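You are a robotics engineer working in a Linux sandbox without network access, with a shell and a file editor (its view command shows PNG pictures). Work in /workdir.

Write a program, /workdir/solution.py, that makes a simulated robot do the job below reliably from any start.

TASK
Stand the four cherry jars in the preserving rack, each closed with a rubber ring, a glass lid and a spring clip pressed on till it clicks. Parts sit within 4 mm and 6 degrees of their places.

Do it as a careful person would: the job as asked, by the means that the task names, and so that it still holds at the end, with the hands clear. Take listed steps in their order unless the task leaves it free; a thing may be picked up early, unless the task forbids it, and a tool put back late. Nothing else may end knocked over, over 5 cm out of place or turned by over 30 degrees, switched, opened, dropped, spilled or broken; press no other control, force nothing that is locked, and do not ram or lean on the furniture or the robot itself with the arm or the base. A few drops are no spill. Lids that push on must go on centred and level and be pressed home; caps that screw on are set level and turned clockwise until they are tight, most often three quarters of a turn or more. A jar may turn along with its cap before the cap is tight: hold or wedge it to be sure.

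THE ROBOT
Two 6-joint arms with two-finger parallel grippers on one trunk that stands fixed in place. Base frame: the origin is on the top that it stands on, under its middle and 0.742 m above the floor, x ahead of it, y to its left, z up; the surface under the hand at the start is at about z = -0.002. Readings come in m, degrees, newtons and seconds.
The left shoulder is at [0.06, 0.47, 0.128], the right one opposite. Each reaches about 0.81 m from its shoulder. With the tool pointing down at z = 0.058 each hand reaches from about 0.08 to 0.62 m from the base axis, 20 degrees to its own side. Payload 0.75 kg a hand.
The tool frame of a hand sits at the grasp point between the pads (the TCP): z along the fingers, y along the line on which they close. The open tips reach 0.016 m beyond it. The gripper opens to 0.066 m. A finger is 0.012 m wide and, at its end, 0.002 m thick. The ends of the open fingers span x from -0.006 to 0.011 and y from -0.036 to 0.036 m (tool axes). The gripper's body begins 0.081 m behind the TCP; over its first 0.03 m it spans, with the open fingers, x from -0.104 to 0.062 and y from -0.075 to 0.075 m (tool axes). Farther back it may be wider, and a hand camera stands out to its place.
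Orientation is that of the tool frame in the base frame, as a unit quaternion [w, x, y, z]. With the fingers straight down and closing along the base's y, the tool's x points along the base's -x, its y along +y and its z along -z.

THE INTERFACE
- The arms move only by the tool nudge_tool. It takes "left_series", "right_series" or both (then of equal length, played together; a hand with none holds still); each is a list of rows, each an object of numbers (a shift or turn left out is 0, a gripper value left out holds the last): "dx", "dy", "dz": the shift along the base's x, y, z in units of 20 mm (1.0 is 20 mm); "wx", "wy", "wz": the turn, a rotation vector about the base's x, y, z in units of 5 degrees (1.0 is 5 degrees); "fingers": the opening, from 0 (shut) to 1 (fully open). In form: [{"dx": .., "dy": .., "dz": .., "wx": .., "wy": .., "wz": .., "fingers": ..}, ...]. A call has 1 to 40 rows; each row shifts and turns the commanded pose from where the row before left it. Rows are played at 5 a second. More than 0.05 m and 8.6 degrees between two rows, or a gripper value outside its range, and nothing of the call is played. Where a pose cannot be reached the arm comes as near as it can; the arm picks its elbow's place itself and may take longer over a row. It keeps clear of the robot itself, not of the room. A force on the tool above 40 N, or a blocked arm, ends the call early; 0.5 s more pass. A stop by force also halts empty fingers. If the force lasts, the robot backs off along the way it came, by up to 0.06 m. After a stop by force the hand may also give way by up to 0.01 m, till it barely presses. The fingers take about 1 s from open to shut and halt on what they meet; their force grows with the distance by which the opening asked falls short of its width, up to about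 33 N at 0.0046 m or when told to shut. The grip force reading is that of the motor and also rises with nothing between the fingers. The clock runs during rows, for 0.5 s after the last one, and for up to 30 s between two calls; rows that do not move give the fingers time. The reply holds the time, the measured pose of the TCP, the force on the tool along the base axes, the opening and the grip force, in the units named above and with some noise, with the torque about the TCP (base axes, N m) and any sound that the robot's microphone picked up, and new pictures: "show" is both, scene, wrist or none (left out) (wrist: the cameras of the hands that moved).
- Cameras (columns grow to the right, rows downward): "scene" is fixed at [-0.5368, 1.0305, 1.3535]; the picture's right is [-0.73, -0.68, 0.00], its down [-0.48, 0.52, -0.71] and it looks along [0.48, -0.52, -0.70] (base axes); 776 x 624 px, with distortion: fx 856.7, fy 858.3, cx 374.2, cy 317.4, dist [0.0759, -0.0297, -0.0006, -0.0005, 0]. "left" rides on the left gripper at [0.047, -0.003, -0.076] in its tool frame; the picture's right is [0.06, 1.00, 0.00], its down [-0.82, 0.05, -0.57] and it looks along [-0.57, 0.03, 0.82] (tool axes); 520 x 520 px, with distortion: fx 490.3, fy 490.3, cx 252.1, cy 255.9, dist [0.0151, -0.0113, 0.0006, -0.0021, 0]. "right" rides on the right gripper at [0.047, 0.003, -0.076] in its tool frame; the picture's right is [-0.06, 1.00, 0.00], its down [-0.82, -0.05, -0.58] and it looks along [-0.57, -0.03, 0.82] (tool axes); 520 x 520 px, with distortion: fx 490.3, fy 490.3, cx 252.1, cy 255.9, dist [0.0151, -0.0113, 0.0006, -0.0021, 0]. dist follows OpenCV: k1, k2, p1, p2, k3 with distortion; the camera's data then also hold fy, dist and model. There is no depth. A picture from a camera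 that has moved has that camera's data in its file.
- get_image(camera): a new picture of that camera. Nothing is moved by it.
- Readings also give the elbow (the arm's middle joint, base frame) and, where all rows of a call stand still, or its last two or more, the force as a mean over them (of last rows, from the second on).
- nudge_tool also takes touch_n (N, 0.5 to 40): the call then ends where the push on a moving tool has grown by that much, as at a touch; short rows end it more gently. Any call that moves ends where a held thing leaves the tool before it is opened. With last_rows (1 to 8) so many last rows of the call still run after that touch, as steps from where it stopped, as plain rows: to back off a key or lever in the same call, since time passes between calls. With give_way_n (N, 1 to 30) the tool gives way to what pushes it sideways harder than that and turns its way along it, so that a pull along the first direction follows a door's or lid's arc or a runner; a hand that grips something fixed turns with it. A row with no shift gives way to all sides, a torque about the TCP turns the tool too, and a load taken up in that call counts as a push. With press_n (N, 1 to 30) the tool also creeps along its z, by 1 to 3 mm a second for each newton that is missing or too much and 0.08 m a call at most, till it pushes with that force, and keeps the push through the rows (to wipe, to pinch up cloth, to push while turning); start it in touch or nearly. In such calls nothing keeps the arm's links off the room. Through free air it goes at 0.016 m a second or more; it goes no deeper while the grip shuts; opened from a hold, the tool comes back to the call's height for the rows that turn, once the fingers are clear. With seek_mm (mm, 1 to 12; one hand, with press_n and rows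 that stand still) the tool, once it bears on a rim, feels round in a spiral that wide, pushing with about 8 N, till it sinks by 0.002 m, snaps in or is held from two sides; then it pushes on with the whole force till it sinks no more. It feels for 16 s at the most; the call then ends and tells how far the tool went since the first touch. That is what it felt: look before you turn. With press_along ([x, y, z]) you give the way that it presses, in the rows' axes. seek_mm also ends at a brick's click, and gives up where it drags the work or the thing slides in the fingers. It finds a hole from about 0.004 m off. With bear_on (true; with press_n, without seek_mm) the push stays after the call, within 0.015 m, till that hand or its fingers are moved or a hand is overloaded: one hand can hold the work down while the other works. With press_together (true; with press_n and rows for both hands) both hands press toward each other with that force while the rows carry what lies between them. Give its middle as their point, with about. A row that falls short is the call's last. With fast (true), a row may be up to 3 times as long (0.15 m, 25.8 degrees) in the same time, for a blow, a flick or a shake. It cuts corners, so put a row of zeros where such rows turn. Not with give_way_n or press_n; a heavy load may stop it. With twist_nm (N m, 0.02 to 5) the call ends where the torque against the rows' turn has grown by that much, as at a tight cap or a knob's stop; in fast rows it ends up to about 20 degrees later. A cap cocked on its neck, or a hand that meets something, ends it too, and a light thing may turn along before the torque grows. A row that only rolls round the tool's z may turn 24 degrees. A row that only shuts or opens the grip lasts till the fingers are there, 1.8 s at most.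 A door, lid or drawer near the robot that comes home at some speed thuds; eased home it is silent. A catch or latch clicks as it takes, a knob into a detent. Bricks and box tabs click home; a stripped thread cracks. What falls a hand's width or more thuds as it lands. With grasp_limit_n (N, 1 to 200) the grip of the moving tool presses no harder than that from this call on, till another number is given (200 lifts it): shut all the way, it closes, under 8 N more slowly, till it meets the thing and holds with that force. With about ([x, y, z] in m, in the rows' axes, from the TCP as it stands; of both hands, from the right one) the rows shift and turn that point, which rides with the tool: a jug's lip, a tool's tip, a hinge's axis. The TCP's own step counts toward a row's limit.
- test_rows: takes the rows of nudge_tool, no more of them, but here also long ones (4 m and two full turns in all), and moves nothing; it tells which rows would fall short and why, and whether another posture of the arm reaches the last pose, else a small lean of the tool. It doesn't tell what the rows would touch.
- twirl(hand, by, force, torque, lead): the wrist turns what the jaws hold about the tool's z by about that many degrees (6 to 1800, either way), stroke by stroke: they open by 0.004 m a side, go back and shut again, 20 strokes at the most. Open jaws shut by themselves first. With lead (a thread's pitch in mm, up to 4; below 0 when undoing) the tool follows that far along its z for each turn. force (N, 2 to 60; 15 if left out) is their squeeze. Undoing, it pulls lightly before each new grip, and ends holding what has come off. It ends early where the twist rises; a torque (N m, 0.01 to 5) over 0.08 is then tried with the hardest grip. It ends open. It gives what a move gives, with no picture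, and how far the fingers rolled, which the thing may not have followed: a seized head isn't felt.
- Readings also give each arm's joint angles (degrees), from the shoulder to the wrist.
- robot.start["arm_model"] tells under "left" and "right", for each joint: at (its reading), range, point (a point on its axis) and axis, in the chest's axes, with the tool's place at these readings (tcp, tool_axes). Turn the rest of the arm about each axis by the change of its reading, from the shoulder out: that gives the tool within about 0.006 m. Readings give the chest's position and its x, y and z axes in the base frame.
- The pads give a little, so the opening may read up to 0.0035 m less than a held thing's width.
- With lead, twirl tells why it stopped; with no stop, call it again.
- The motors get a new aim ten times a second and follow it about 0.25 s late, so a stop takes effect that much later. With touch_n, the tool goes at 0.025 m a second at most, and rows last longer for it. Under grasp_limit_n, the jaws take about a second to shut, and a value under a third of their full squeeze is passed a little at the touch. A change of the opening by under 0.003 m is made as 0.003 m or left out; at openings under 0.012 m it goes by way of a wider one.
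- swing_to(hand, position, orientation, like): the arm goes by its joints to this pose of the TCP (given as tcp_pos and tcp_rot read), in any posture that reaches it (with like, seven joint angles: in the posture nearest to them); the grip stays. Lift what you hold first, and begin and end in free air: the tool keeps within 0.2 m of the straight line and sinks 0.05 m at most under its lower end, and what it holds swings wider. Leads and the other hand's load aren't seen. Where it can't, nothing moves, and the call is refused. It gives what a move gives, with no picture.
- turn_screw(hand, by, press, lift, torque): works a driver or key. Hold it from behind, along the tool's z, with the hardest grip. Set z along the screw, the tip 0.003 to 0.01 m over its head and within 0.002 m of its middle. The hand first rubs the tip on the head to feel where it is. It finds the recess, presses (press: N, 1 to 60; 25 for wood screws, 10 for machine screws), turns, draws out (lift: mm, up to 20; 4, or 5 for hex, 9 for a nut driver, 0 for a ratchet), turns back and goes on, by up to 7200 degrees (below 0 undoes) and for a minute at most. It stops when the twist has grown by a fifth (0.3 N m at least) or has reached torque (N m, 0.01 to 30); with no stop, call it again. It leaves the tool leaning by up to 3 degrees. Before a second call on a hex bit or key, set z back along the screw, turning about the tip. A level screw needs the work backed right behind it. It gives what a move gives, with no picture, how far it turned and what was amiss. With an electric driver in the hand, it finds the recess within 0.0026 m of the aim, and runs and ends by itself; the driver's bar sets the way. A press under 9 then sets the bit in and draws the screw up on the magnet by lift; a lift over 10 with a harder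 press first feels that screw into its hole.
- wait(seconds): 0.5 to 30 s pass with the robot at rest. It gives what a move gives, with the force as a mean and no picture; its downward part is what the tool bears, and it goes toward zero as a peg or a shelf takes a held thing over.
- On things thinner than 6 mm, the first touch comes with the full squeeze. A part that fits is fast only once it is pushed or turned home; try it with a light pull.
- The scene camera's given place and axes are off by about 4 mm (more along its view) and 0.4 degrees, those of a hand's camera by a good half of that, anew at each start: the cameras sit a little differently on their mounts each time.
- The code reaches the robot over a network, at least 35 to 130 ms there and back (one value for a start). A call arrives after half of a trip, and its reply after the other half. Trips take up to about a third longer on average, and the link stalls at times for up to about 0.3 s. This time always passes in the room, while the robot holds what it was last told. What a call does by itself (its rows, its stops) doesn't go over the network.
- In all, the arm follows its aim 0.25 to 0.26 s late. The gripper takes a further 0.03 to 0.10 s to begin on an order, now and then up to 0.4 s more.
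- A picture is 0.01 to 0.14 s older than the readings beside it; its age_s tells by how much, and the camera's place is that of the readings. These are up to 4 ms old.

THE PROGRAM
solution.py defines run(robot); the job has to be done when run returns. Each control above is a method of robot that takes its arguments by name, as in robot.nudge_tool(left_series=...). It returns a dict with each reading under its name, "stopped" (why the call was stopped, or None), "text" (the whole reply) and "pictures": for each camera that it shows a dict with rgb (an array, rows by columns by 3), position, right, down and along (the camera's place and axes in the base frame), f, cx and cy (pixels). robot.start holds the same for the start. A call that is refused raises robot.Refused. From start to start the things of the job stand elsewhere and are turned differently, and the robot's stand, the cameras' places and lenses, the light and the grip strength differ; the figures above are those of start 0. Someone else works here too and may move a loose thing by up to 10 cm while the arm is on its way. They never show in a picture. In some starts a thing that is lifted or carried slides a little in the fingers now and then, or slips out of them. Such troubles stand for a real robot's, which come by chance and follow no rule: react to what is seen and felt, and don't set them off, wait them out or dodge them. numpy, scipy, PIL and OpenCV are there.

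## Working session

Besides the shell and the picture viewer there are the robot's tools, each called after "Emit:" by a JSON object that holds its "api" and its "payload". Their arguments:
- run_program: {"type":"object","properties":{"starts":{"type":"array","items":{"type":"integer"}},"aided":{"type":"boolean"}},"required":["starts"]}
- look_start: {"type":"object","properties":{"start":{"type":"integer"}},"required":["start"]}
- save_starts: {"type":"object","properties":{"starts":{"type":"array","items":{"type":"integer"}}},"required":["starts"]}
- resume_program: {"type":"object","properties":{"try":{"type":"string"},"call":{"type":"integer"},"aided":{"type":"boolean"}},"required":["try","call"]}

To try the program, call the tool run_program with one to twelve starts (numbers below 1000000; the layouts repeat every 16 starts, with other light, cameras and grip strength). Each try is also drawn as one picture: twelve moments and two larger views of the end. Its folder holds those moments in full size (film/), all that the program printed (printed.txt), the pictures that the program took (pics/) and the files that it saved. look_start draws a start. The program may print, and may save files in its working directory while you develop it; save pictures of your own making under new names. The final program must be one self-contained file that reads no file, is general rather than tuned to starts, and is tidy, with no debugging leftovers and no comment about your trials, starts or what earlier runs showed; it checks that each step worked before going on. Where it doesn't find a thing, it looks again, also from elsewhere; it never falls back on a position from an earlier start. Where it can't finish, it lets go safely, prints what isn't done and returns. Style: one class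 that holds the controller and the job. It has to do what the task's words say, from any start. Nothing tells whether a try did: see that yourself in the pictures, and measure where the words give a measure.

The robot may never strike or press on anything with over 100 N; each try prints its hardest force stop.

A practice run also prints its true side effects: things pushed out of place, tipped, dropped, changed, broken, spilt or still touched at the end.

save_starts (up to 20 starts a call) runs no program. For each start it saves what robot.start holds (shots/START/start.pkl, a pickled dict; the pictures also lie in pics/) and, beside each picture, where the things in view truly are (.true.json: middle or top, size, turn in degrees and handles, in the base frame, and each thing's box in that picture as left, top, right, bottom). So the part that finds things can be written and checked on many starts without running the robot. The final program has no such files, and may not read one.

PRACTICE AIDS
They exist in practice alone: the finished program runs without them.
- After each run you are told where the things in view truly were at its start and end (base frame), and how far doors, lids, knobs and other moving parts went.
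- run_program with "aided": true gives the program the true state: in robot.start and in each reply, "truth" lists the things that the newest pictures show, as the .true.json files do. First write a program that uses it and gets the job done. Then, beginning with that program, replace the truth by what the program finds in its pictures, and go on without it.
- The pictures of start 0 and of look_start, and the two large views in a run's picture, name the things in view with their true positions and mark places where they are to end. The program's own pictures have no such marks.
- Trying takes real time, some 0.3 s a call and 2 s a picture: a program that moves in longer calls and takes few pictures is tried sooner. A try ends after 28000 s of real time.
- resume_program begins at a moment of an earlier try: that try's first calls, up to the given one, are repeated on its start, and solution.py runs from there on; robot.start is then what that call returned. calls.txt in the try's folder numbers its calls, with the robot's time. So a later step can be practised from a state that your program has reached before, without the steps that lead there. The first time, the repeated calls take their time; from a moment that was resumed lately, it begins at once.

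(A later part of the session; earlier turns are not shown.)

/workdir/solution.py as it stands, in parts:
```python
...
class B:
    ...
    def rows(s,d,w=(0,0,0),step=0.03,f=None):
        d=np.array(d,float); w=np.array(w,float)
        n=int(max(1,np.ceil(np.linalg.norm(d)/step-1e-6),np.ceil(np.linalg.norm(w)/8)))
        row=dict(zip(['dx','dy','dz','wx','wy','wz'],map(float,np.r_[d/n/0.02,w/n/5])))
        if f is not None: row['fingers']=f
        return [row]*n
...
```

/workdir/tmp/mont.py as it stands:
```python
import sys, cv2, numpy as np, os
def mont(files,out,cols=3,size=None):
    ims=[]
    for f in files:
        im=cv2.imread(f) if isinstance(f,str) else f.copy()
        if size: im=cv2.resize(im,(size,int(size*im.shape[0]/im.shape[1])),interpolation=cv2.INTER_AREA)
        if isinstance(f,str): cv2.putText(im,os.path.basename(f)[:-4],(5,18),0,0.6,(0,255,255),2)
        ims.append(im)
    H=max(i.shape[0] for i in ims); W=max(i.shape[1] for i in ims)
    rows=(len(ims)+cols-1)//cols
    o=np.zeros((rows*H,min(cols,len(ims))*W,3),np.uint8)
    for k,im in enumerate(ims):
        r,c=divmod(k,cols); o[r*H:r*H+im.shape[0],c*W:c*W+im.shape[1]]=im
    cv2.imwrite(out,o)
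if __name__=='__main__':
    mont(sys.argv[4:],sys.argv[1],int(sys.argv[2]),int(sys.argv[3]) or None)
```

```bash
cd /workdir
mkdir -p src; cat > src/a_geom.py <<'E'
"""Stands four cherry jars in the preserving rack and closes each with ring, lid and clip."""

from itertools import product
from types import SimpleNamespace as Record

import cv2
import numpy as np
from scipy import ndimage
from scipy.optimize import least_squares
from scipy.spatial import cKDTree
from scipy.spatial.transform import Rotation

HANDS = ("left", "right")
OTHER = {"left": "right", "right": "left"}
SIDE = {"left": 1, "right": -1}
UP = np.array([0.0, 0.0, 1.0])


# ---------------------------------------------------------------- poses (4 x 4, m and degrees)

def pose(position=(0, 0, 0), turn=(0, 0, 0)):
    """A pose from a position and a rotation vector or matrix."""
    turn = np.asarray(turn, float)
    result = np.eye(4)
    result[:3, :3] = turn if turn.ndim == 2 else cv2.Rodrigues(np.radians(turn))[0]
    result[:3, 3] = position
    return result


def turned(x=0.0, y=0.0, z=0.0):
    return pose(turn=(x, y, z))


def inverse(frame):
    return pose(-frame[:3, 3] @ frame[:3, :3], frame[:3, :3].T)


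def apply(frame, points):
    return np.asarray(points) @ frame[:3, :3].T + frame[:3, 3]


def turn_between(start, end):
    """The rotation vector, in the outer axes, that takes one orientation to another."""
    return Rotation.from_matrix(end[:3, :3] @ start[:3, :3].T).as_rotvec(degrees=True)


def blend(start, end, share):
    turn = pose(turn=share * turn_between(start, end))
    return pose(start[:3, 3] + share * (end[:3, 3] - start[:3, 3]), (turn @ start)[:3, :3])


def length(vectors):
    return np.linalg.norm(vectors, axis=-1)


def unit(vectors):
    return np.asarray(vectors) / np.maximum(length(vectors), 1e-12)[..., None]


def angle(first, second):
    return np.degrees(np.arccos(np.clip(unit(first) @ unit(second), -1, 1)))


def downward(position, yaw=0.0, lean=0.0):
    """A tool pointing down whose camera faces `yaw`; `lean` swings the tips that way."""
    return pose(position, (0, 0, yaw)) @ turned(y=180 - lean)


# ---------------------------------------------------------------- arm model

def make_arm(model, chest):
    """Link lengths and joint ranges from the robot's own description; no errors known yet."""
    points = np.array(model["point"]) + chest
    upper = points[3] - points[1]
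    return Record(
        shoulder=points[1],
        links=(length(upper), length(points[5] - points[3]), length(model["tcp"] + chest - points[5])),
        crank=angle(upper, UP) - model["at"][1] if model["at"][1] > -11 else
        -angle(upper, UP) - model["at"][1],
        limits=np.delete(model["range"], 2, axis=0),
        errors=np.zeros(len(ERROR_SPREAD)))


# Joint offsets (degrees), joint give (degrees per N m), camera turn (degrees) and shift (mm).
ERROR_SPREAD = np.array([1.2] * 6 + [1e-3, 0.1, 0.15, 0.3, 0.3, 1e-3] + [0.25] * 3 + [2.0] * 3)


def link_frames(arm, joints):
    """Poses of the upper arm, forearm, wrist and tool."""
    waist, shoulder, elbow, roll, pitch, twist = joints
    upper = pose(arm.shoulder, (0, 0, waist)) @ turned(y=shoulder + arm.crank)
    fore = upper @ pose((0, 0, arm.links[0]), (0, elbow - arm.crank, 0))
    wrist = fore @ pose((0, 0, arm.links[1]), (0, 0, roll)) @ turned(y=pitch)
    return upper, fore, wrist, wrist @ pose((0, 0, arm.links[2]), (0, 0, twist))


def tool_pose(arm, joints):
    return link_frames(arm, joints)[3]


def joints_for(arm, tool):
    """Elbow-up joint angles for a tool pose; the elbow comes out straight if it is too far."""
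    upper, fore, hand = arm.links
    wrist = tool[:3, 3] - hand * tool[:3, 2] - arm.shoulder
    span = np.clip(length(wrist), 0.02, upper + fore - 1e-9)
    waist = np.degrees(np.arctan2(wrist[1], wrist[0]))
    slope = angle(wrist, UP)
    first = slope - np.degrees(np.arccos((upper ** 2 + span ** 2 - fore ** 2) / (2 * upper * span)))
    second = slope + np.degrees(np.arccos((fore ** 2 + span ** 2 - upper ** 2) / (2 * fore * span)))
    rest = turned(y=-second) @ turned(z=-waist) @ tool
    last = np.degrees([np.arctan2(rest[1, 2], rest[0, 2]), np.arccos(np.clip(rest[2, 2], -1, 1)),
                       np.arctan2(rest[2, 1], -rest[2, 0])])
    return np.array([waist, first - arm.crank, second - first + arm.crank, *last])


def joint_room(arm, tool):
    """Degrees to the nearest joint end, straight elbow or straight wrist."""
    joints = joints_for(arm, tool)
    return min(*(joints - arm.limits[:, 0]), *(arm.limits[:, 1] - joints),
               (joints[2] - arm.crank - 10) / 2, joints[4] - 12)


def joint_torques(arm, joints, loads):
    """Joint torques from loads, each (link, point on the link, force in the base axes)."""
    frames = link_frames(arm, joints)
    upper, fore, wrist, tool = frames
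    axes = np.array([UP, upper[:3, 1], fore[:3, 1], fore[:3, 2], wrist[:3, 1], tool[:3, 2]])
    pivots = np.array([frame[:3, 3] for frame in (upper, upper, fore, wrist, wrist, wrist)])
    torques = np.zeros(6)
    for link, point, force in loads:
        moments = np.cross(apply(frames[link], point) - pivots, force)
        count = (2, 4, 5, 6)[link]
        torques[:count] += (axes * moments).sum(1)[:count]
    return torques


def weight_torques(arm, joints, load=0.0):
    return joint_torques(arm, joints, [
        (0, (0, 0, 0.2), -7.8 * UP), (1, (0, 0, 0.15), -7.4 * UP),
        (3, (-0.012, 0, -0.11), -7.4 * UP), (3, (0, 0, 0), -load * UP)])


def true_joints(arm, joints, load=0.0):
    return joints + arm.errors[:6] + arm.errors[6:12] * weight_torques(arm, joints, load)


E
python3 - <<'E'
exec(open('/workdir/src/a_geom.py').read())
import pickle
np.set_printoptions(precision=3, suppress=True, linewidth=160)
for s in range(0,16,3):
    d=pickle.load(open(f'/workdir/shots/{s}/start.pkl','rb'))
    A={h:make_arm(d['arm_model'][h],np.array(d['chest position'])) for h in HANDS}
    print([(np.array(a.links),round(a.crank,2)) for a in A.values()])
X=[];E=[];D=[]
for s in (7,3):
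    rec=pickle.load(open(f'/workdir/runs/006_start{s}/rec.pkl','rb'))
    for i,(h,k,t,c,m,_) in enumerate(rec):
        if i%14 in (1,2,4,5,12,13):
            sg=np.array([-1,1,1,-1,1,-1]) if h=='left' else np.ones(6)
            X.append(weight_torques(A[h],m*sg)); E.append((m-c)*sg); D.append(np.sign(c-rec[i-1][3])*sg)
X,E,D=map(np.array,(X,E,D))
for j in range(6):
    M=np.c_[X[:,j],D[:,j],D[:,j]*np.abs(X[:,j])] if j in(1,2,3,4) else D[:,j:j+1]
    w=np.linalg.lstsq(M,E[:,j],rcond=None)[0]; print(j,w,(E[:,j]-M@w).std(),X[:,j].min(),X[:,j].max())
E
```

```text
[(array([0.306, 0.3  , 0.2  ]), np.float64(11.22)), (array([0.306, 0.3  , 0.2  ]), np.float64(11.22))]
[(array([0.306, 0.3  , 0.2  ]), np.float64(11.23)), (array([0.306, 0.3  , 0.2  ]), np.float64(11.23))]
[(array([0.306, 0.3  , 0.2  ]), np.float64(11.22)), (array([0.306, 0.3  , 0.2  ]), np.float64(11.22))]
[(array([0.306, 0.3  , 0.2  ]), np.float64(11.22)), (array([0.306, 0.3  , 0.2  ]), np.float64(11.22))]
[(array([0.306, 0.3  , 0.2  ]), np.float64(11.22)), (array([0.306, 0.3  , 0.2  ]), np.float64(11.22))]
[(array([0.306, 0.3  , 0.2  ]), np.float64(11.24)), (array([0.306, 0.3  , 0.2  ]), np.float64(11.23))]
0 [-0.154] 0.16140831402152309 0.0 0.0
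1 [ 0.203 -0.696 -0.06 ] 0.20677195216706906 1.0694531305488126 7.139681944319047
2 [ 0.117 -0.003 -0.124] 0.24736320909110218 2.8503460007289414 3.5073508790850902
3 [ 1.052 -0.11  -0.088] 0.1370473260468566 -0.14402065619693774 0.06434885454883378
4 [ 0.339 -0.186 -0.036] 0.22604881645064426 -0.1910829715237449 0.17873111442059764
5 [-0.161] 0.2105287210644722 -0.008770769123157643 0.018392338880023708
```

```bash
cd /workdir; python3 - <<'E'
s=open('src/a_geom.py').read()
s=s.replace('''        crank=angle(upper, UP) - model["at"][1] if model["at"][1] > -11 else
        -angle(upper, UP) - model["at"][1],
''','''        crank=90 - angle(upper, np.cross(model["axis"][1], UP)) - model["at"][1],
''')
s+='''def lead_pose(arm, joints, sense, load=0.0):
    """The command at which soft joints with friction, moving in `sense`, get to `joints`."""
    torques = weight_torques(arm, joints, load)
    return tool_pose(arm, joints - SOFTNESS * torques + sense * (PLAY + PLAY_PER_NM * abs(torques)))


'''
s=s.replace('''# Joint offsets (deg''','''SOFTNESS = np.array([0.0, 0.203, 0.117, 0.8, 0.5, 0.0])
PLAY = np.array([0.15, 0.70, 0.22, 0.12, 0.19, 0.16])
PLAY_PER_NM = 0.06
# Joint offsets (deg''')
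open('src/a_geom.py','w').write(s)
E
cat > src/b_view.py <<'E'
# ---------------------------------------------------------------- pictures

def make_view(picture):
    """An undistorted picture with its lens and the camera pose that the robot reports."""
    lens = np.array([[picture["f"], 0, picture["cx"]],
                     [0, picture.get("fy", picture["f"]), picture["cy"]], [0, 0, 1]])
    axes = np.column_stack([picture["right"], picture["down"], picture["along"]])
    rgb = cv2.undistort(np.ascontiguousarray(picture["rgb"], np.uint8), lens,
                        np.array(picture.get("dist", np.zeros(5)), float))
    return Record(rgb=rgb, lens=lens,
                  pose=pose(picture["position"], Rotation.from_matrix(axes).as_matrix()))


def true_camera(arm, joints, camera, load=0.0):
    """Where a hand camera that is reported at `camera` really is."""
    mount = inverse(tool_pose(arm, joints)) @ camera
    return (tool_pose(arm, true_joints(arm, joints, load)) @ mount
            @ pose(arm.errors[15:] / 1000, arm.errors[12:15]))


def project(view, points):
    seen = apply(inverse(view.pose), points) @ view.lens.T
    return seen[..., :2] / np.maximum(seen[..., 2:], 1e-3)


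def rays(view, pixels):
    flat = (np.asarray(pixels, float) - view.lens[:2, 2]) / view.lens[[0, 1], [0, 1]]
    return unit(flat @ view.pose[:3, :2].T + view.pose[:3, 2])


def on_level(view, pixels, height):
    """The points at a given height that lie behind these pixels."""
    along = rays(view, pixels)
    return view.pose[:3, 3] + along * (height - view.pose[2, 3]) / np.minimum(along[..., 2:], -0.05)


def sample(image, pixels, outside=0):
    pixels = np.asarray(pixels, np.float32)
    grid = pixels if pixels.ndim == 3 else pixels[None]
    values = cv2.remap(image, grid, None, cv2.INTER_LINEAR, borderValue=(outside,) * 3)
    return values if pixels.ndim == 3 else values[0]


def level_grid(middle, half, step):
    """A square of points on a level plane; columns run along x and rows along y."""
    ticks = np.arange(-half, half, step)
    return np.stack([*np.meshgrid(ticks, ticks), np.zeros((len(ticks),) * 2)], -1) + middle


# ---------------------------------------------------------------- the rack and its holes

HOLE_PITCH = 0.01263
COLLAR_OFFSET = 0.042


def dark_dots(view, middle, half=0.15, step=0.0005):
    """Places of hole-sized dark dots on the level plane round `middle`."""
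    grid = level_grid(middle, half, step)
    grey = np.log(sample(view.rgb.astype(np.float32).mean(2), project(view, grid)) + 8)
    size = 2.6
    smooth = cv2.GaussianBlur(grey, (0, 0), size)
    xx, yy, xy = (cv2.Sobel(smooth, -1, *order) * size ** 2 / 4 for order in ((2, 0), (0, 2), (1, 1)))
    both = xx + yy
    weaker = both / 2 - np.hypot((xx - yy) / 2, xy)
    peaks = (weaker == ndimage.maximum_filter(weaker, 9)) & (weaker > 0.05) & (weaker > 0.383 * both)
    row, column = np.array(np.nonzero(peaks[1:-1, 1:-1])) + 1
    dots = grid[row, column]
    for axis, (down, right) in enumerate(((0, 1), (1, 0))):
        after, before = both[row + down, column + right], both[row - down, column - right]
        bend = np.maximum(2 * both[row, column] - after - before, 1e-6)
        dots[:, axis] += step * np.clip((after - before) / (2 * bend), -1, 1)
    return dots


def is_hole(cells):
    from_collar = length(np.abs(cells) * HOLE_PITCH - COLLAR_OFFSET)
    ring = (cells ** 2).sum(-1)
    return (ring > 0) & (ring <= 45) & ((from_collar < 0.0245) | (from_collar > 0.030))


def grow_lattice(dots):
    """Which of the dots lie on one square lattice, and their cells on it."""
    pairs = cKDTree(dots).query_pairs(1.2 * HOLE_PITCH, output_type="ndarray")
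    steps = dots[pairs[:, 0]] - dots[pairs[:, 1]]
    apart = length(steps) > 0.82 * HOLE_PITCH
    best = np.zeros(len(dots), bool), dots
    if apart.sum() < 8:
        return best
    turn = np.angle(np.exp(4j * np.arctan2(steps[apart, 1], steps[apart, 0])).sum(), deg=True) / 4
    axes = turned(z=turn)[:2, :2] / np.median(length(steps[apart]))
    flat = np.column_stack([dots, np.ones(len(dots))])
    for seed in np.argsort(-np.bincount(pairs[apart].ravel()))[:8]:
        cells = (dots - dots[seed]) @ axes
        for radius in (2.3, 3.5, 5, 8, 14, 14):
            on = (length(cells - cells.round()) < (0.22 if radius < 10 else 0.1)) & (length(cells) < radius)
            if on.sum() < 5:
                break
            warp = cv2.findHomography(dots[on], cells[on].round())[0] if radius > 4 and on.sum() > 15 else None
            if warp is None:
                cells = flat @ np.linalg.lstsq(flat[on], cells[on].round(), rcond=None)[0]
            else:
                cells = cv2.perspectiveTransform(dots[None], warp)[0]
        if on.sum() == len(np.unique(cells[on].round(), axis=0)) > best[0].sum():
            best = on, cells.round()
    return best


def plate_pose(view, cells, pixels, guess):
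    """The rack's pose from matched holes, and how many of them agree with it."""
    points = np.column_stack([cells * HOLE_PITCH, np.zeros(len(cells))])
    start = inverse(view.pose) @ guess
    turn, shift = cv2.Rodrigues(start[:3, :3])[0], start[:3, 3:].copy()
    for _ in range(3):
        if len(points) < 6:
            return guess, 0
        _, turn, shift = cv2.solvePnP(points, pixels, view.lens, None, turn, shift, True)
        misses = length(cv2.projectPoints(points, turn, shift, view.lens, None)[0][:, 0] - pixels)
        keep = misses < max(2.5 * np.median(misses), 0.2)
        points, pixels = points[keep], pixels[keep]
    return view.pose @ pose(shift.ravel(), np.degrees(turn.ravel())), int((misses < 0.6).sum())


def find_rack(view, middle):
    """The pose of the rack's plate, with x most nearly ahead, if its holes show near `middle`."""
    dots = dark_dots(view, middle)
    if len(dots) < 20:
        return None
    on, cells = grow_lattice(dots[:, :2])
    if on.sum() < 20:
        return None
    dots, cells = dots[on], cells[on]
    second, first = sorted((is_hole(cells + shift).sum(), shift)
                           for shift in product(range(-7, 8), repeat=2))[-2:]
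    cells = cells + first[1]
    flat = np.column_stack([cells, np.ones(len(cells))])
    ahead, _, centre = np.linalg.lstsq(flat, dots, rcond=None)[0]
    guess = pose(centre, (0, 0, np.degrees(np.arctan2(ahead[1], ahead[0]))))
    real = is_hole(cells)
    found, count = plate_pose(view, cells[real], project(view, dots[real]), guess)
    if count < 18 or angle(found[:3, 2], UP) > 12:
        return None
    return Record(pose=found, sure=count >= 35 and first[0] - second[0] >= 4)


E
cat > src/m_ctl.py <<'E'
class Preserver:
    """Controls both arms and does the job."""

    def __init__(self, robot):
        self.robot = robot
        self.state = dict(robot.start)
        chest = np.array(self.state["chest position"])
        self.arms = {hand: make_arm(self.state["arm_model"][hand], chest) for hand in HANDS}
        self.command = {hand: self.read_tool(hand) for hand in HANDS}
        self.sense = {hand: np.zeros(6) for hand in HANDS}
        self.trim = {hand: np.zeros(6) for hand in HANDS}
        self.load = dict.fromkeys(HANDS, 0.0)
        self.rack = None

    # ------------------------------------------------------------ readings

    def read_tool(self, hand):
        w, x, y, z = self.state[hand + "_tcp_rot"]
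        return pose(self.state[hand + "_tcp_pos"], Rotation.from_quat([x, y, z, w]).as_matrix())

    def joints(self, hand):
        return joints_for(self.arms[hand], self.read_tool(hand))

    def tool(self, hand):
        """Where the tool really is."""
        arm = self.arms[hand]
        return tool_pose(arm, true_joints(arm, self.joints(hand), self.load[hand]))

    def gap(self, hand):
        return self.state[hand + "_finger_gap"]

    def joints_to_read(self, hand, tool):
        """The joint readings at which the tool really has this pose."""
        arm = self.arms[hand]
        joints = joints_for(arm, tool)
        return 2 * joints - true_joints(arm, joints, self.load[hand])

    def look(self, hand):
        view = make_view(self.robot.get_image(camera=hand)["pictures"][hand])
        view.reported, view.joints = view.pose, self.joints(hand)
        view.pose = true_camera(self.arms[hand], view.joints, view.pose, self.load[hand])
        view.hand, view.tool, view.gap = hand, self.tool(hand), self.gap(hand)
        return view

    # ------------------------------------------------------------ motion

    def send(self, hand, commands, **options):
        """Plays commanded poses as rows; False if the call was cut short."""
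        rows = []
        for command in commands:
            shift = command[:3, 3] - self.command[hand][:3, 3]
            turn = turn_between(self.command[hand], command)
            parts = int(max(length(shift) / 0.045, length(turn) / 8.3)) + 1
            steps = np.r_[shift / 0.02, turn / 5] / parts
            rows += [dict(zip(("dx", "dy", "dz", "wx", "wy", "wz"), steps.tolist()))] * parts
            self.command[hand] = command
        for first in range(0, len(rows), 40):
            self.state = self.robot.nudge_tool(**{hand + "_series": rows[first:first + 40]}, **options)
            if self.state["stopped"] or "out of reach" in self.state["text"]:
                return False
        return True

    def follow(self, hand, path, **options):
        """Moves the tool through true poses, leading each joint by its sag and friction."""
        arm, last, commands = self.arms[hand], self.joints(hand), []
        for tool in path:
            joints = self.joints_to_read(hand, tool)
            sense = np.clip(self.sense[hand] + (joints - last) / 0.03, -1, 1)
            if not commands and np.abs(sense - self.sense[hand])[1:3].max() > 1:
                commands.append(lead_pose(arm, last + self.trim[hand], sense, self.load[hand]))
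            commands.append(lead_pose(arm, joints + self.trim[hand], sense, self.load[hand]))
            self.sense[hand], last = sense, joints
        return self.send(hand, commands, **options)

    def line(self, hand, goal, step=0.03, **options):
        start = self.tool(hand)
        count = int(max(length(goal[:3, 3] - start[:3, 3]) / step, length(turn_between(start, goal)) / 7)) + 1
        return self.follow(hand, [blend(start, goal, (k + 1) / count) for k in range(count)], **options)

    def swing(self, hand, goal):
        """Goes to a pose by the joints; the commanded pose is known exactly afterwards."""
        joints = self.joints_to_read(hand, goal)
        self.sense[hand] = np.clip((joints - self.joints(hand)) / 0.3, -1, 1)
        command = lead_pose(self.arms[hand], joints, self.sense[hand], self.load[hand])
        x, y, z, w = Rotation.from_matrix(command[:3, :3]).as_quat().tolist()
        like = np.insert(joints * [-SIDE[hand], 1, 1, -SIDE[hand], 1, -SIDE[hand]], 2, 0)
        self.state = self.robot.swing_to(hand=hand, position=command[:3, 3].tolist(),
                                         orientation=[w, x, y, z], like=like.tolist())
        self.command[hand], self.trim[hand] = command, np.zeros(6)

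    def fingers(self, hand, gap, **options):
        rows = [{"fingers": float(np.clip(gap / 0.066, 0, 1))}, {"dx": 0.0}]
        self.state = self.robot.nudge_tool(**{hand + "_series": rows}, **options)

    # ------------------------------------------------------------ calibration on the rack

    def viewpoint(self, target, distance, yaw, lean=0.0, roll=0.0):
        """A tool pose whose camera has `target` a little above the middle of its picture."""
        tool = downward((0, 0, 0), yaw, lean) @ turned(x=roll)
        seen = CAMERA_AT + distance * unit([-0.5, 0, 0.87])
        return pose(target - apply(tool, seen)) @ tool

    def fit_errors(self, sightings):
        """Finds the arms' errors and the rack's pose that make all sightings agree."""
        def misfit(values):
            self.rack = pose(values[:3] / 1000, (0, 0, values[3]))
            for hand, errors in zip(HANDS, values[4:].reshape(2, -1)):
                self.arms[hand].errors = errors * ERROR_SPREAD
            terms = [values[4:]]
            for view, seen in sightings:
                rack = true_camera(self.arms[view.hand], view.joints, view.reported) @ seen
                terms += [turn_between(self.rack, rack) / 0.08, (rack - self.rack)[:3, 3] / 0.00025]
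            return np.concatenate(terms)

        yaw = turn_between(np.eye(4), self.rack)[2]
        start = np.r_[self.rack[:3, 3] * 1000, yaw, np.zeros(2 * len(ERROR_SPREAD))]
        return misfit(least_squares(misfit, start, loss="soft_l1", f_scale=3, max_nfev=12).x)

    def calibrate(self):
        for hand in HANDS:
            self.swing(hand, downward((0.27, SIDE[hand] * 0.36, 0.24), -SIDE[hand] * 30))
        sightings = []
        self.rack = pose((0.35, 0.0, 0.004))
        for hand in HANDS:
            arm, home = self.arms[hand], self.tool(hand)
            offset = self.rack[:3, 3] - arm.shoulder
            bearing = np.degrees(np.arctan2(offset[1], offset[0]))
            for distance, yaw, lean, roll in CALIBRATION_VIEWS:
                goal = self.viewpoint(self.rack[:3, 3], distance, bearing + SIDE[hand] * yaw, lean, SIDE[hand] * roll)
                if joint_room(arm, goal) < 4 or goal[2, 3] < 0.15:
                    print("skip", hand, distance, yaw, lean, roll, goal[2, 3], joint_room(arm, goal))
                    continue
                self.line(hand, goal)
                self.send(hand, [self.command[hand]])
                view = self.look(hand)
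                found = find_rack(view, self.rack[:3, 3])
                if found and (found.sure or not sightings):
                    self.rack = found.pose
                if found and found.sure:
                    sightings.append((view, inverse(view.pose) @ found.pose))
            self.line(hand, home)
        r = self.fit_errors(sightings)
        print("sightings", len(sightings), r[36:].reshape(-1, 6).std(0), self.rack[:3, 3], turn_between(np.eye(4), self.rack))
        for hand in HANDS:
            print(self.arms[hand].errors.round(2))


CAMERA_AT = np.array([0.047, 0.0, -0.076])
CALIBRATION_VIEWS = ((0.36, 0, 0, 0), (0.30, 40, 0, 0), (0.34, 75, 0, 20), (0.30, 40, -15, 25), (0.28, 0, -10, 0), (0.42, 0, 20, 0),
                     (0.34, 0, 5, -30), (0.30, -45, -10, -25), (0.36, -70, -5, -10), (0.34, -20, 10, 25))
E
cat > exp/dbg.py <<'E'
import os, sys, time, pickle, threading, traceback
np.set_printoptions(precision=4, suppress=True, linewidth=160)
def watchdog(sec):
    def die():
        print('WATCHDOG',flush=True); os._exit(1)
    t=threading.Timer(sec,die); t.daemon=True; t.start()
class Dbg(Preserver):
    nview=0
    def look(s,hand,tag=''):
        v=super().look(hand); s.nview+=1; v.tag=tag
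        os.makedirs('views',exist_ok=True); pickle.dump(v,open(f'views/{s.nview:03d}.pkl','wb')); return v
    def say(s,tag,h,goal=None):
        o=s.state; T=s.tool(h)
        extra=[l for l in o['text'].split('\n') if not l.startswith(('left_','right_','chest','time','left joints allow','right joints allow'))]
        er='' if goal is None else f"err {np.round((T-goal)[:3,3]*1000,1)} {np.round(turn_between(goal,T),1)}"
        print(tag,h[0],o['time'],T[:3,3],er,'F',o[h+'_contact_force'],'gap',o[h+'_finger_gap'],o[h+'_finger_force'],o['stopped'] or '',extra or '')
    def truth(s,name,cam='scene'):
        return [t for t in s.robot.get_image(camera=cam)['truth'] if name in t['name']]
E
cat > build.sh <<'E'
#!/bin/bash
cd /workdir
cat src/[a-y]_*.py > solution.py
if [ -n "$1" ]; then cat exp/dbg.py "$1" >> solution.py; else cat src/z_*.py >> solution.py; fi
python3 -m py_compile solution.py
E
chmod +x build.sh
cat > exp/e1.py <<'E'
def run(robot):
    watchdog(900)
    s=Dbg(robot); s.calibrate()
    h='left'; rng=np.random.default_rng(0)
    f=lambda T,g:' '.join('%4.1f'%v for v in (T-g)[:3,3]*1000)
    for k in range(15):
        g=downward(np.array([0.31,0.08,0.18])+rng.uniform(-0.02,0.02,3),-50); t=''
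        for i in range(3):
            s.line(h,g,0.01); t+=' |'+f(s.tool(h),g)
            s.trim[h]+=0.5*(s.joints_to_read(h,g)-s.joints(h))
        g=pose((0,0,-0.015))@g; st=[0.016,0.006,0.002][k%3]; s.line(h,g,st); print(t,' down',st,f(s.tool(h),g))
    s.trim[h]*=0
    for tag,c in (('jar',(0.315,0.193,0.05)),('upclip',(0.243,0.168,0.02)),('clip',(0.337,0.316,0.014))):
        for d,yaw,lean in ((0.25,-30,-20),(0.17,-30,0),(0.17,-30,-35),(0.19,-80,20),(0.19,10,25)):
            g=s.viewpoint(np.array(c),d,yaw,lean)
            if joint_room(s.arms[h],g)<3: print('no',tag,d); continue
            if g[2,3]<0.11: g[2,3]=0.11
            s.line(h,g); s.send(h,[s.command[h]]); s.look(h,tag)
    for c,yaw,lean in (((0.25,0.40,0.12),0,0),((0.27,0.416,0.06),0,40),((0.29,0.416,0.045),0,45),((0.25,0.40,0.15),0,0)):
        s.line(h,downward(c,yaw,lean)); s.send(h,[s.command[h]]); s.look(h,'side')
    hull=[]
    for lean,tw in [(90,a) for a in range(-150,151,30)]+[(50,90),(50,0),(50,-90),(20,0)]:
        g=downward((0.42,0.0,0.45 if lean>60 else 0.35),-50,lean)@turned(z=tw)
        if joint_room(s.arms[h],g)<-8: print('no',lean,tw,joints_for(s.arms[h],g)); continue
        s.swing(h,g); s.send(h,[s.command[h]]); hull.append((s.tool(h),make_view(robot.get_image(camera='scene')['pictures']['scene'])))
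    pickle.dump(hull,open('hull.pkl','wb'))
E
./build.sh exp/e1.py; python3 - <<'E'
exec(open('/workdir/solution.py').read())
d=pickle.load(open('/workdir/shots/7/start.pkl','rb'))
s=Preserver(Record(start=d))
for c in ([0.357,-0.008,0.007],[0.40,-0.05,0.007],[0.3,0.09,0.007]):
  for v in CALIBRATION_VIEWS:
    o=np.array(c)-s.arms['left'].shoulder; b=np.degrees(np.arctan2(o[1],o[0]))
    g=s.viewpoint(np.array(c),v[0],b+v[1],*v[2:]); print(v,g[:3,3],joints_for(s.arms['left'],g).round(),round(joint_room(s.arms['left'],g)))
print(joints_for(s.arms['left'],downward((0.42,0,0.45),-50,90)))
E
```

```text
(0.36, 0, 0, 0) [0.2871 0.1044 0.2431] [-58.  15.  68.  -0.  98.   0.] 23
(0.3, 40, 0, 0) [0.2596 0.0239 0.1911] [-66.  27.  59.   0.  94. -48.] 19
(0.34, 75, 0, 20) [0.2181 0.0281 0.2126] [-70.   8.  85.  -1.  67. -86.] 32
(0.3, 40, -15, 25) [0.3282 0.0833 0.1947] [-43.  22.  71. -29.  89. -28.] 25
(0.28, 0, -10, 0) [0.3242 0.0448 0.1873] [-58.  42.  35.   0. 114.  -0.] 7
(0.42, 0, 20, 0) [0.2245 0.2052 0.2223] [-58. -22. 115.  -0.  66.   0.] 47
(0.34, 0, 5, -30) [0.191  0.0519 0.1851] [-85.  21.  75.  29.  94. -29.] 27
(0.3, -45, -10, -25) [0.2976 0.0798 0.1891] [-70.  14.  83.  27.  78.  31.] 31
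(0.36, -70, -5, -10) [0.3937 0.1051 0.2502] [-50.  23.  55.   7.  94.  79.] 17
(0.34, -20, 10, 25) [0.4156 0.1627 0.181 ] [-31.  31.  59. -24. 102.  47.] 19
(0.36, 0, 0, 0) [0.3275 0.0608 0.2431] [-57.  30.  44.  -0. 106.   0.] 11
(0.3, 40, 0, 0) [ 0.3019 -0.0204  0.1911] [-64.  53.  11.   0. 116. -47.] -5
(0.34, 75, 0, 20) [ 0.2603 -0.0171  0.2126] [-67.  20.  68.  -2.  72. -85.] 23
(0.3, 40, -15, 25) [0.3691 0.0406 0.1947] [-44.  36.  47. -29.  97. -34.] 13
(0.28, 0, -10, 0) [0.366  0.002  0.1873] [-57.  55.  11.   0. 123.   0.] -5
(0.42, 0, 20, 0) [0.2626 0.1601 0.2223] [-57. -11. 105.  -0.  65.   0.] 42
(0.34, 0, 5, -30) [0.2327 0.006  0.1851] [-81.  33.  55.  30.  99. -22.] 17
(0.3, -45, -10, -25) [0.3386 0.0364 0.1891] [-67.  26.  65.  26.  83.  35.] 22
(0.36, -70, -5, -10) [0.4341 0.0639 0.2502] [-50.  47.  11.   8. 113.  81.] -5
(0.34, -20, 10, 25) [0.4547 0.122  0.181 ] [-32.  50.  23. -27. 115.  37.] 1
(0.36, 0, 0, 0) [0.2293 0.2019 0.2431] [-58.  -8.  96.   0.  92.  -0.] 34
(0.3, 40, 0, 0) [0.2024 0.1212 0.1911] [-68.   4.  93.   0.  84. -50.] 36
(0.34, 75, 0, 20) [0.1609 0.1251 0.2126] [-74. -13. 109.   0.  64. -91.] 44
(0.3, 40, -15, 25) [0.2705 0.1811 0.1947] [-38.   1. 100. -29.  84. -20.] 39
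(0.28, 0, -10, 0) [0.2668 0.1425 0.1873] [-58.  12.  82.   0.  95.   0.] 30
(0.42, 0, 20, 0) [0.1659 0.3022 0.2223] [-58. -45. 130.  -0.  75.   0.] 48
(0.34, 0, 5, -30) [0.1336 0.1486 0.1851] [-93.   2. 101.  27.  91. -39.] 35
(0.3, -45, -10, -25) [0.2399 0.1773 0.1891] [-73.  -6. 109.  28.  75.  25.] 44
(0.36, -70, -5, -10) [0.3358 0.2034 0.2502] [-47.  -1.  88.   7.  84.  81.] 33
(0.34, -20, 10, 25) [0.3574 0.2611 0.181 ] [-23.  10.  90. -22.  95.  58.] 31
[-53.8351   6.712   77.3803  33.076    7.0396 -32.878 ]
```

```bash
cd /workdir; sed -i 's/\[(90,a) for a in range(-150,151,30)\]/[(72,a) for a in range(-90,181,30)]/; s/0.45 if lean>60 else 0.35),-50,lean)/0.45 if lean>60 else 0.35),-90,lean)/; s/joint_room(s.arms\[h\],g)<-8/joint_room(s.arms[h],g)<2/' exp/e1.py; ./build.sh exp/e1.py
```

```text
(no output)
```

Emit:
{"api": "run_program", "payload": {"starts": [7]}}

```text
start 7: the program ran to its end; ended at 251 s after 217 calls; force stops 0; side effects: none; picture: runs/007_start7/film.png
truly, at the start (base frame, m): preserving rack middle [0.357, -0.008, 0.056], turned -83.0 degrees; cherry jar middle [0.428, 0.193, 0.043], turned 15.0 degrees; rubber ring middle [0.254, -0.185, 0.024], turned -92.0 degrees; glass lid middle [0.462, -0.367, 0.013], turned -4.0 degrees; cherry jar middle [0.352, 0.416, 0.043], turned -162.0 degrees; rubber ring middle [0.25, -0.283, 0.024], turned -92.0 degrees; glass lid middle [0.353, -0.424, 0.013], turned 35.0 degrees; cherry jar middle [0.442, 0.402, 0.043], turned 171.0 degrees; rubber ring middle [0.246, -0.381, 0.024], turned -92.0 degrees; glass lid middle [0.454, -0.17, 0.013], turned 24.0 degrees; cherry jar middle [0.315, 0.193, 0.043], turned 93.0 degrees; rubber ring middle [0.349, -0.189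, 0.024], turned -92.0 degrees; glass lid middle [0.298, -0.325, 0.013], turned 153.0 degrees; spring clip middle [0.12, 0.314, 0.006], turned -48.0 degrees; spring clip middle [0.098, 0.19, 0.006], turned 96.0 degrees; spring clip middle [0.243, 0.168, 0.021], turned -86.0 degrees
truly, at the end (base frame, m): preserving rack middle [0.357, -0.008, 0.056], turned -83.0 degrees; cherry jar middle [0.428, 0.193, 0.043], turned 15.0 degrees; rubber ring middle [0.254, -0.185, 0.024], turned -92.0 degrees; glass lid middle [0.462, -0.367, 0.013], turned -4.0 degrees; cherry jar middle [0.352, 0.416, 0.043], turned -162.0 degrees; rubber ring middle [0.25, -0.283, 0.024], turned -92.0 degrees; glass lid middle [0.353, -0.424, 0.013], turned 35.0 degrees; cherry jar middle [0.442, 0.402, 0.043], turned 171.0 degrees; rubber ring middle [0.246, -0.381, 0.024], turned -92.0 degrees; glass lid middle [0.454, -0.17, 0.013], turned 24.0 degrees; cherry jar middle [0.315, 0.193, 0.043], turned 93.0 degrees; rubber ring middle [0.349, -0.189, 0.024], turned -92.0 degrees; glass lid middle [0.298, -0.325, 0.013], turned 153.0 degrees; spring clip middle [0.12, 0.314, 0.006], turned -48.0 degrees; spring clip middle [0.098, 0.19, 0.006], turned 96.0 degrees; spring clip middle [0.243, 0.168, 0.021], turned -86.0 degrees
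skip left 0.28 0 -10 0 0.18904727030417365 0.028367365476429818
sightings 19 [4.2296 6.0831 4.1146 7.414  4.0979 3.4284] [ 0.3586 -0.0101  0.0029] [0.     0.     6.3353]
[ 0.67  0.37  0.23 -0.75  0.94 -0.61  0.    0.01  0.01 -0.04 -0.01 -0.    0.03 -0.   -0.04  0.3   0.04  0.7 ]
[ 0.02 -0.1   0.25  0.08 -0.76 -0.84 -0.    0.01  0.01  0.04 -0.    0.   -0.05  0.13  0.03  1.07 -0.24 -0.18]
 |-0.4  0.7  1.8 | 0.5 -0.9  1.4 | 0.1 -0.1 -1.4  down 0.016  0.3  0.7 -1.2
 |-0.1 -1.5 -2.8 | 0.7 -0.9  1.1 | 0.3  0.2  0.9  down 0.006 -0.2  1.4 -0.2
 |-1.4  0.4  1.3 | 0.1  0.3  0.4 | 0.0 -0.2  0.6  down 0.002 -0.1 -0.1  0.7
 |-0.4  0.2  0.0 | 0.4  0.1 -0.8 |-0.2  1.1 -0.1  down 0.016 -0.9  1.8  0.9
 | 1.2  1.8  0.9 | 1.3 -0.7  1.0 |-0.6  0.2 -4.2  down 0.006 -0.7 -0.8  0.9
 | 1.4 -1.6  0.5 |-0.4 -0.4  0.9 |-0.6 -0.0  1.1  down 0.002  0.1 -0.1  1.2
 |-0.1 -0.5  0.7 |-0.5 -0.3 -1.0 |-1.0 -0.0 -1.0  down 0.016  0.8 -1.5  1.1
 | 2.0 -0.8  1.3 | 0.0  0.2 -0.4 | 0.2  0.1 -0.6  down 0.006 -1.0  1.0 -0.8
 |-0.4  1.8  1.0 |-0.1  0.4  1.6 |-0.4  0.2  0.4  down 0.002 -0.2  0.1 -2.9
 |-1.9 -1.6 -0.0 |-0.2  0.1 -1.0 | 0.3 -0.2  1.2  down 0.016 -0.8  0.2 -0.3
 |-0.7  1.4  0.8 | 0.1 -0.2 -0.3 | 0.2  1.1  0.1  down 0.006  0.3 -1.3 -0.8
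 |-0.5 -1.1 -1.3 |-0.1 -0.6 -0.8 | 0.2 -0.0 -0.5  down 0.002  1.1  0.5  0.7
 | 0.1 -0.4  0.5 |-0.0  0.3 -0.5 |-0.2  0.3  1.0  down 0.016 -0.3 -0.8  0.1
 | 0.8  0.2  1.1 | 0.7  0.3  0.4 |-0.0 -0.0  0.1  down 0.006 -0.1 -0.6  0.9
 | 0.3  0.6 -1.1 | 0.7  0.2 -0.4 | 0.6  0.1 -0.3  down 0.002 -1.0  0.6 -4.3
no 20 0 [-48.123   41.5619  11.2283 -14.1981 111.435   34.8302]
```

```bash
cd /workdir; cat > tmp/lib.py <<'E'
import glob,pickle,sys,os,json,time
exec(''.join(open(f).read() for f in sorted(glob.glob('/workdir/src/[a-y]_*.py'))))
sys.path.insert(0,'/workdir/tmp')
from mont import mont
np.set_printoptions(precision=4, suppress=True, linewidth=170)
def views(run): return [pickle.load(open(f,'rb')) for f in sorted(glob.glob(f'/workdir/runs/{run}/views/*.pkl'))]
def view(run,n): return pickle.load(open(f'/workdir/runs/{run}/views/{n:03d}.pkl','rb'))
def start(s): return pickle.load(open(f'/workdir/shots/{s}/start.pkl','rb'))
def bgr(v): return np.ascontiguousarray(v.rgb[:,:,::-1])
E
cat > tmp/an3.py <<'E'
from lib import *
V=views('007_start7'); s=Preserver(Record(start=start(7))); S=[]
for v in V[:19]:
    f=find_rack(v,np.array([0.357,-0.008,0.007])); S.append((v,inverse(v.pose)@f.pose))
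s.rack=f.pose
t=time.time(); r=s.fit_errors(S); print(time.time()-t,s.rack[:3,3])
R0=pose((0.357,-0.007,0.007),(0,0,7.4))
for (v,x),e in zip(S,r[36:].reshape(-1,6)):
    cam=R0@inverse(x); A=s.arms[v.hand]; T=cam@inverse(v.reported)@tool_pose(A,v.joints)
    print(v.hand[0],e.round(1),(joints_for(A,T)-v.joints).round(2),weight_torques(A,v.joints)[3:].round(2))
mont([bgr(v) for v in V[19:24]+V[-3:-1]+V[26:28]],'/workdir/tmp/m.png',3)
E
cd tmp; timeout 300 python3 an3.py
```

```text
1.9492604732513428 [ 0.3586 -0.0101  0.0029]
l [-0.  -7.1  1.3 -3.7 -0.9  1.3] [ 1.07  0.37 -0.43 -1.28  1.98 -1.27] [-0.    0.09  0.  ]
l [ 0.5 -4.7  1.4 -3.7  0.5 -3.2] [ 0.99  0.3  -0.48 -1.17  1.9  -1.35] [-0.06  0.06 -0.  ]
l [ 1.3 -7.6  2.5 -5.7  5.6  1.3] [ 1.1   0.49 -0.7  -1.23  1.9  -1.12] [-0.08  0.23 -0.03]
l [-4.1 -7.9 11.9  8.5  7.4 -1.2] [ 0.65  0.59 -0.77 -1.05  2.21 -1.53] [ 0.28  0.06 -0.04]
l [  3.1 -11.4   3.8  -5.7   6.9  11.4] [ 1.41  0.59 -0.3  -1.68  1.63 -0.61] [0.   0.31 0.  ]
l [  9.4  -2.5  -4.8 -17.   -4.2  -6.7] [ 1.24 -0.14 -0.05 -1.18  1.48 -1.36] [-0.36 -0.03  0.04]
l [  6.4  -6.6  -5.4 -15.7   1.7  -2.6] [ 1.3   0.29 -0.53 -1.43  1.86 -1.1 ] [-0.25  0.11  0.04]
l [  0.4 -10.8  -0.8   1.3   0.6   0.3] [ 1.13  0.55 -0.63 -1.32  2.32 -1.33] [0.01 0.12 0.02]
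l [ -5.8 -10.8  11.3  12.3   3.7   0.9] [ 0.62  0.62 -0.62 -1.06  2.38 -1.58] [ 0.33 -0.06 -0.04]
r [-5.3  2.3  0.2  2.5  1.2  0.9] [ 0.17 -0.51  0.42  0.29 -0.93 -1.77] [-0.    0.09  0.  ]
r [-4.7  4.2 -0.1 -0.  -0.7 -0.2] [ 0.42 -0.45  0.31 -0.02 -0.98 -1.57] [ 0.07  0.06 -0.  ]
r [-2.2  8.1  1.3 -4.4  1.1 -2.7] [ 0.46 -0.35  0.12 -0.34 -0.8  -1.38] [0.08 0.23 0.03]
r [-5.8  7.9  2.  -4.8  5.8  0.3] [ 0.19 -0.43  0.22  0.06 -0.79 -1.68] [-0.28  0.04  0.04]
r [-6.   1.5  0.7  2.2  2.7  0.6] [ 0.28 -0.63  0.65  0.24 -1.03 -1.61] [-0.   -0.03  0.  ]
r [-3.3  4.4 -0.6  4.9 -0.1 -1.9] [-0.06 -0.51  0.2   0.52 -0.71 -2.24] [ 0.    0.31 -0.  ]
r [-2.9 -0.5 -0.7  7.8 -4.   3.1] [ 0.47 -0.61  0.59  0.11 -1.15 -1.51] [ 0.36 -0.06 -0.04]
r [-0.8 -1.4  0.   5.7  3.2  1.3] [ 0.14 -0.49  0.2   0.48 -0.72 -2.04] [ 0.24  0.1  -0.04]
r [-0.8 -0.6  0.3  5.2 10.6  1.5] [ 0.01 -0.14 -0.2   0.41 -0.19 -1.97] [-0.01  0.12 -0.02]
r [-6.4  3.4  1.1 -0.  10.3  1.5] [-0.03 -0.16  0.02  0.31 -0.35 -1.86] [-0.33 -0.07  0.04]
```

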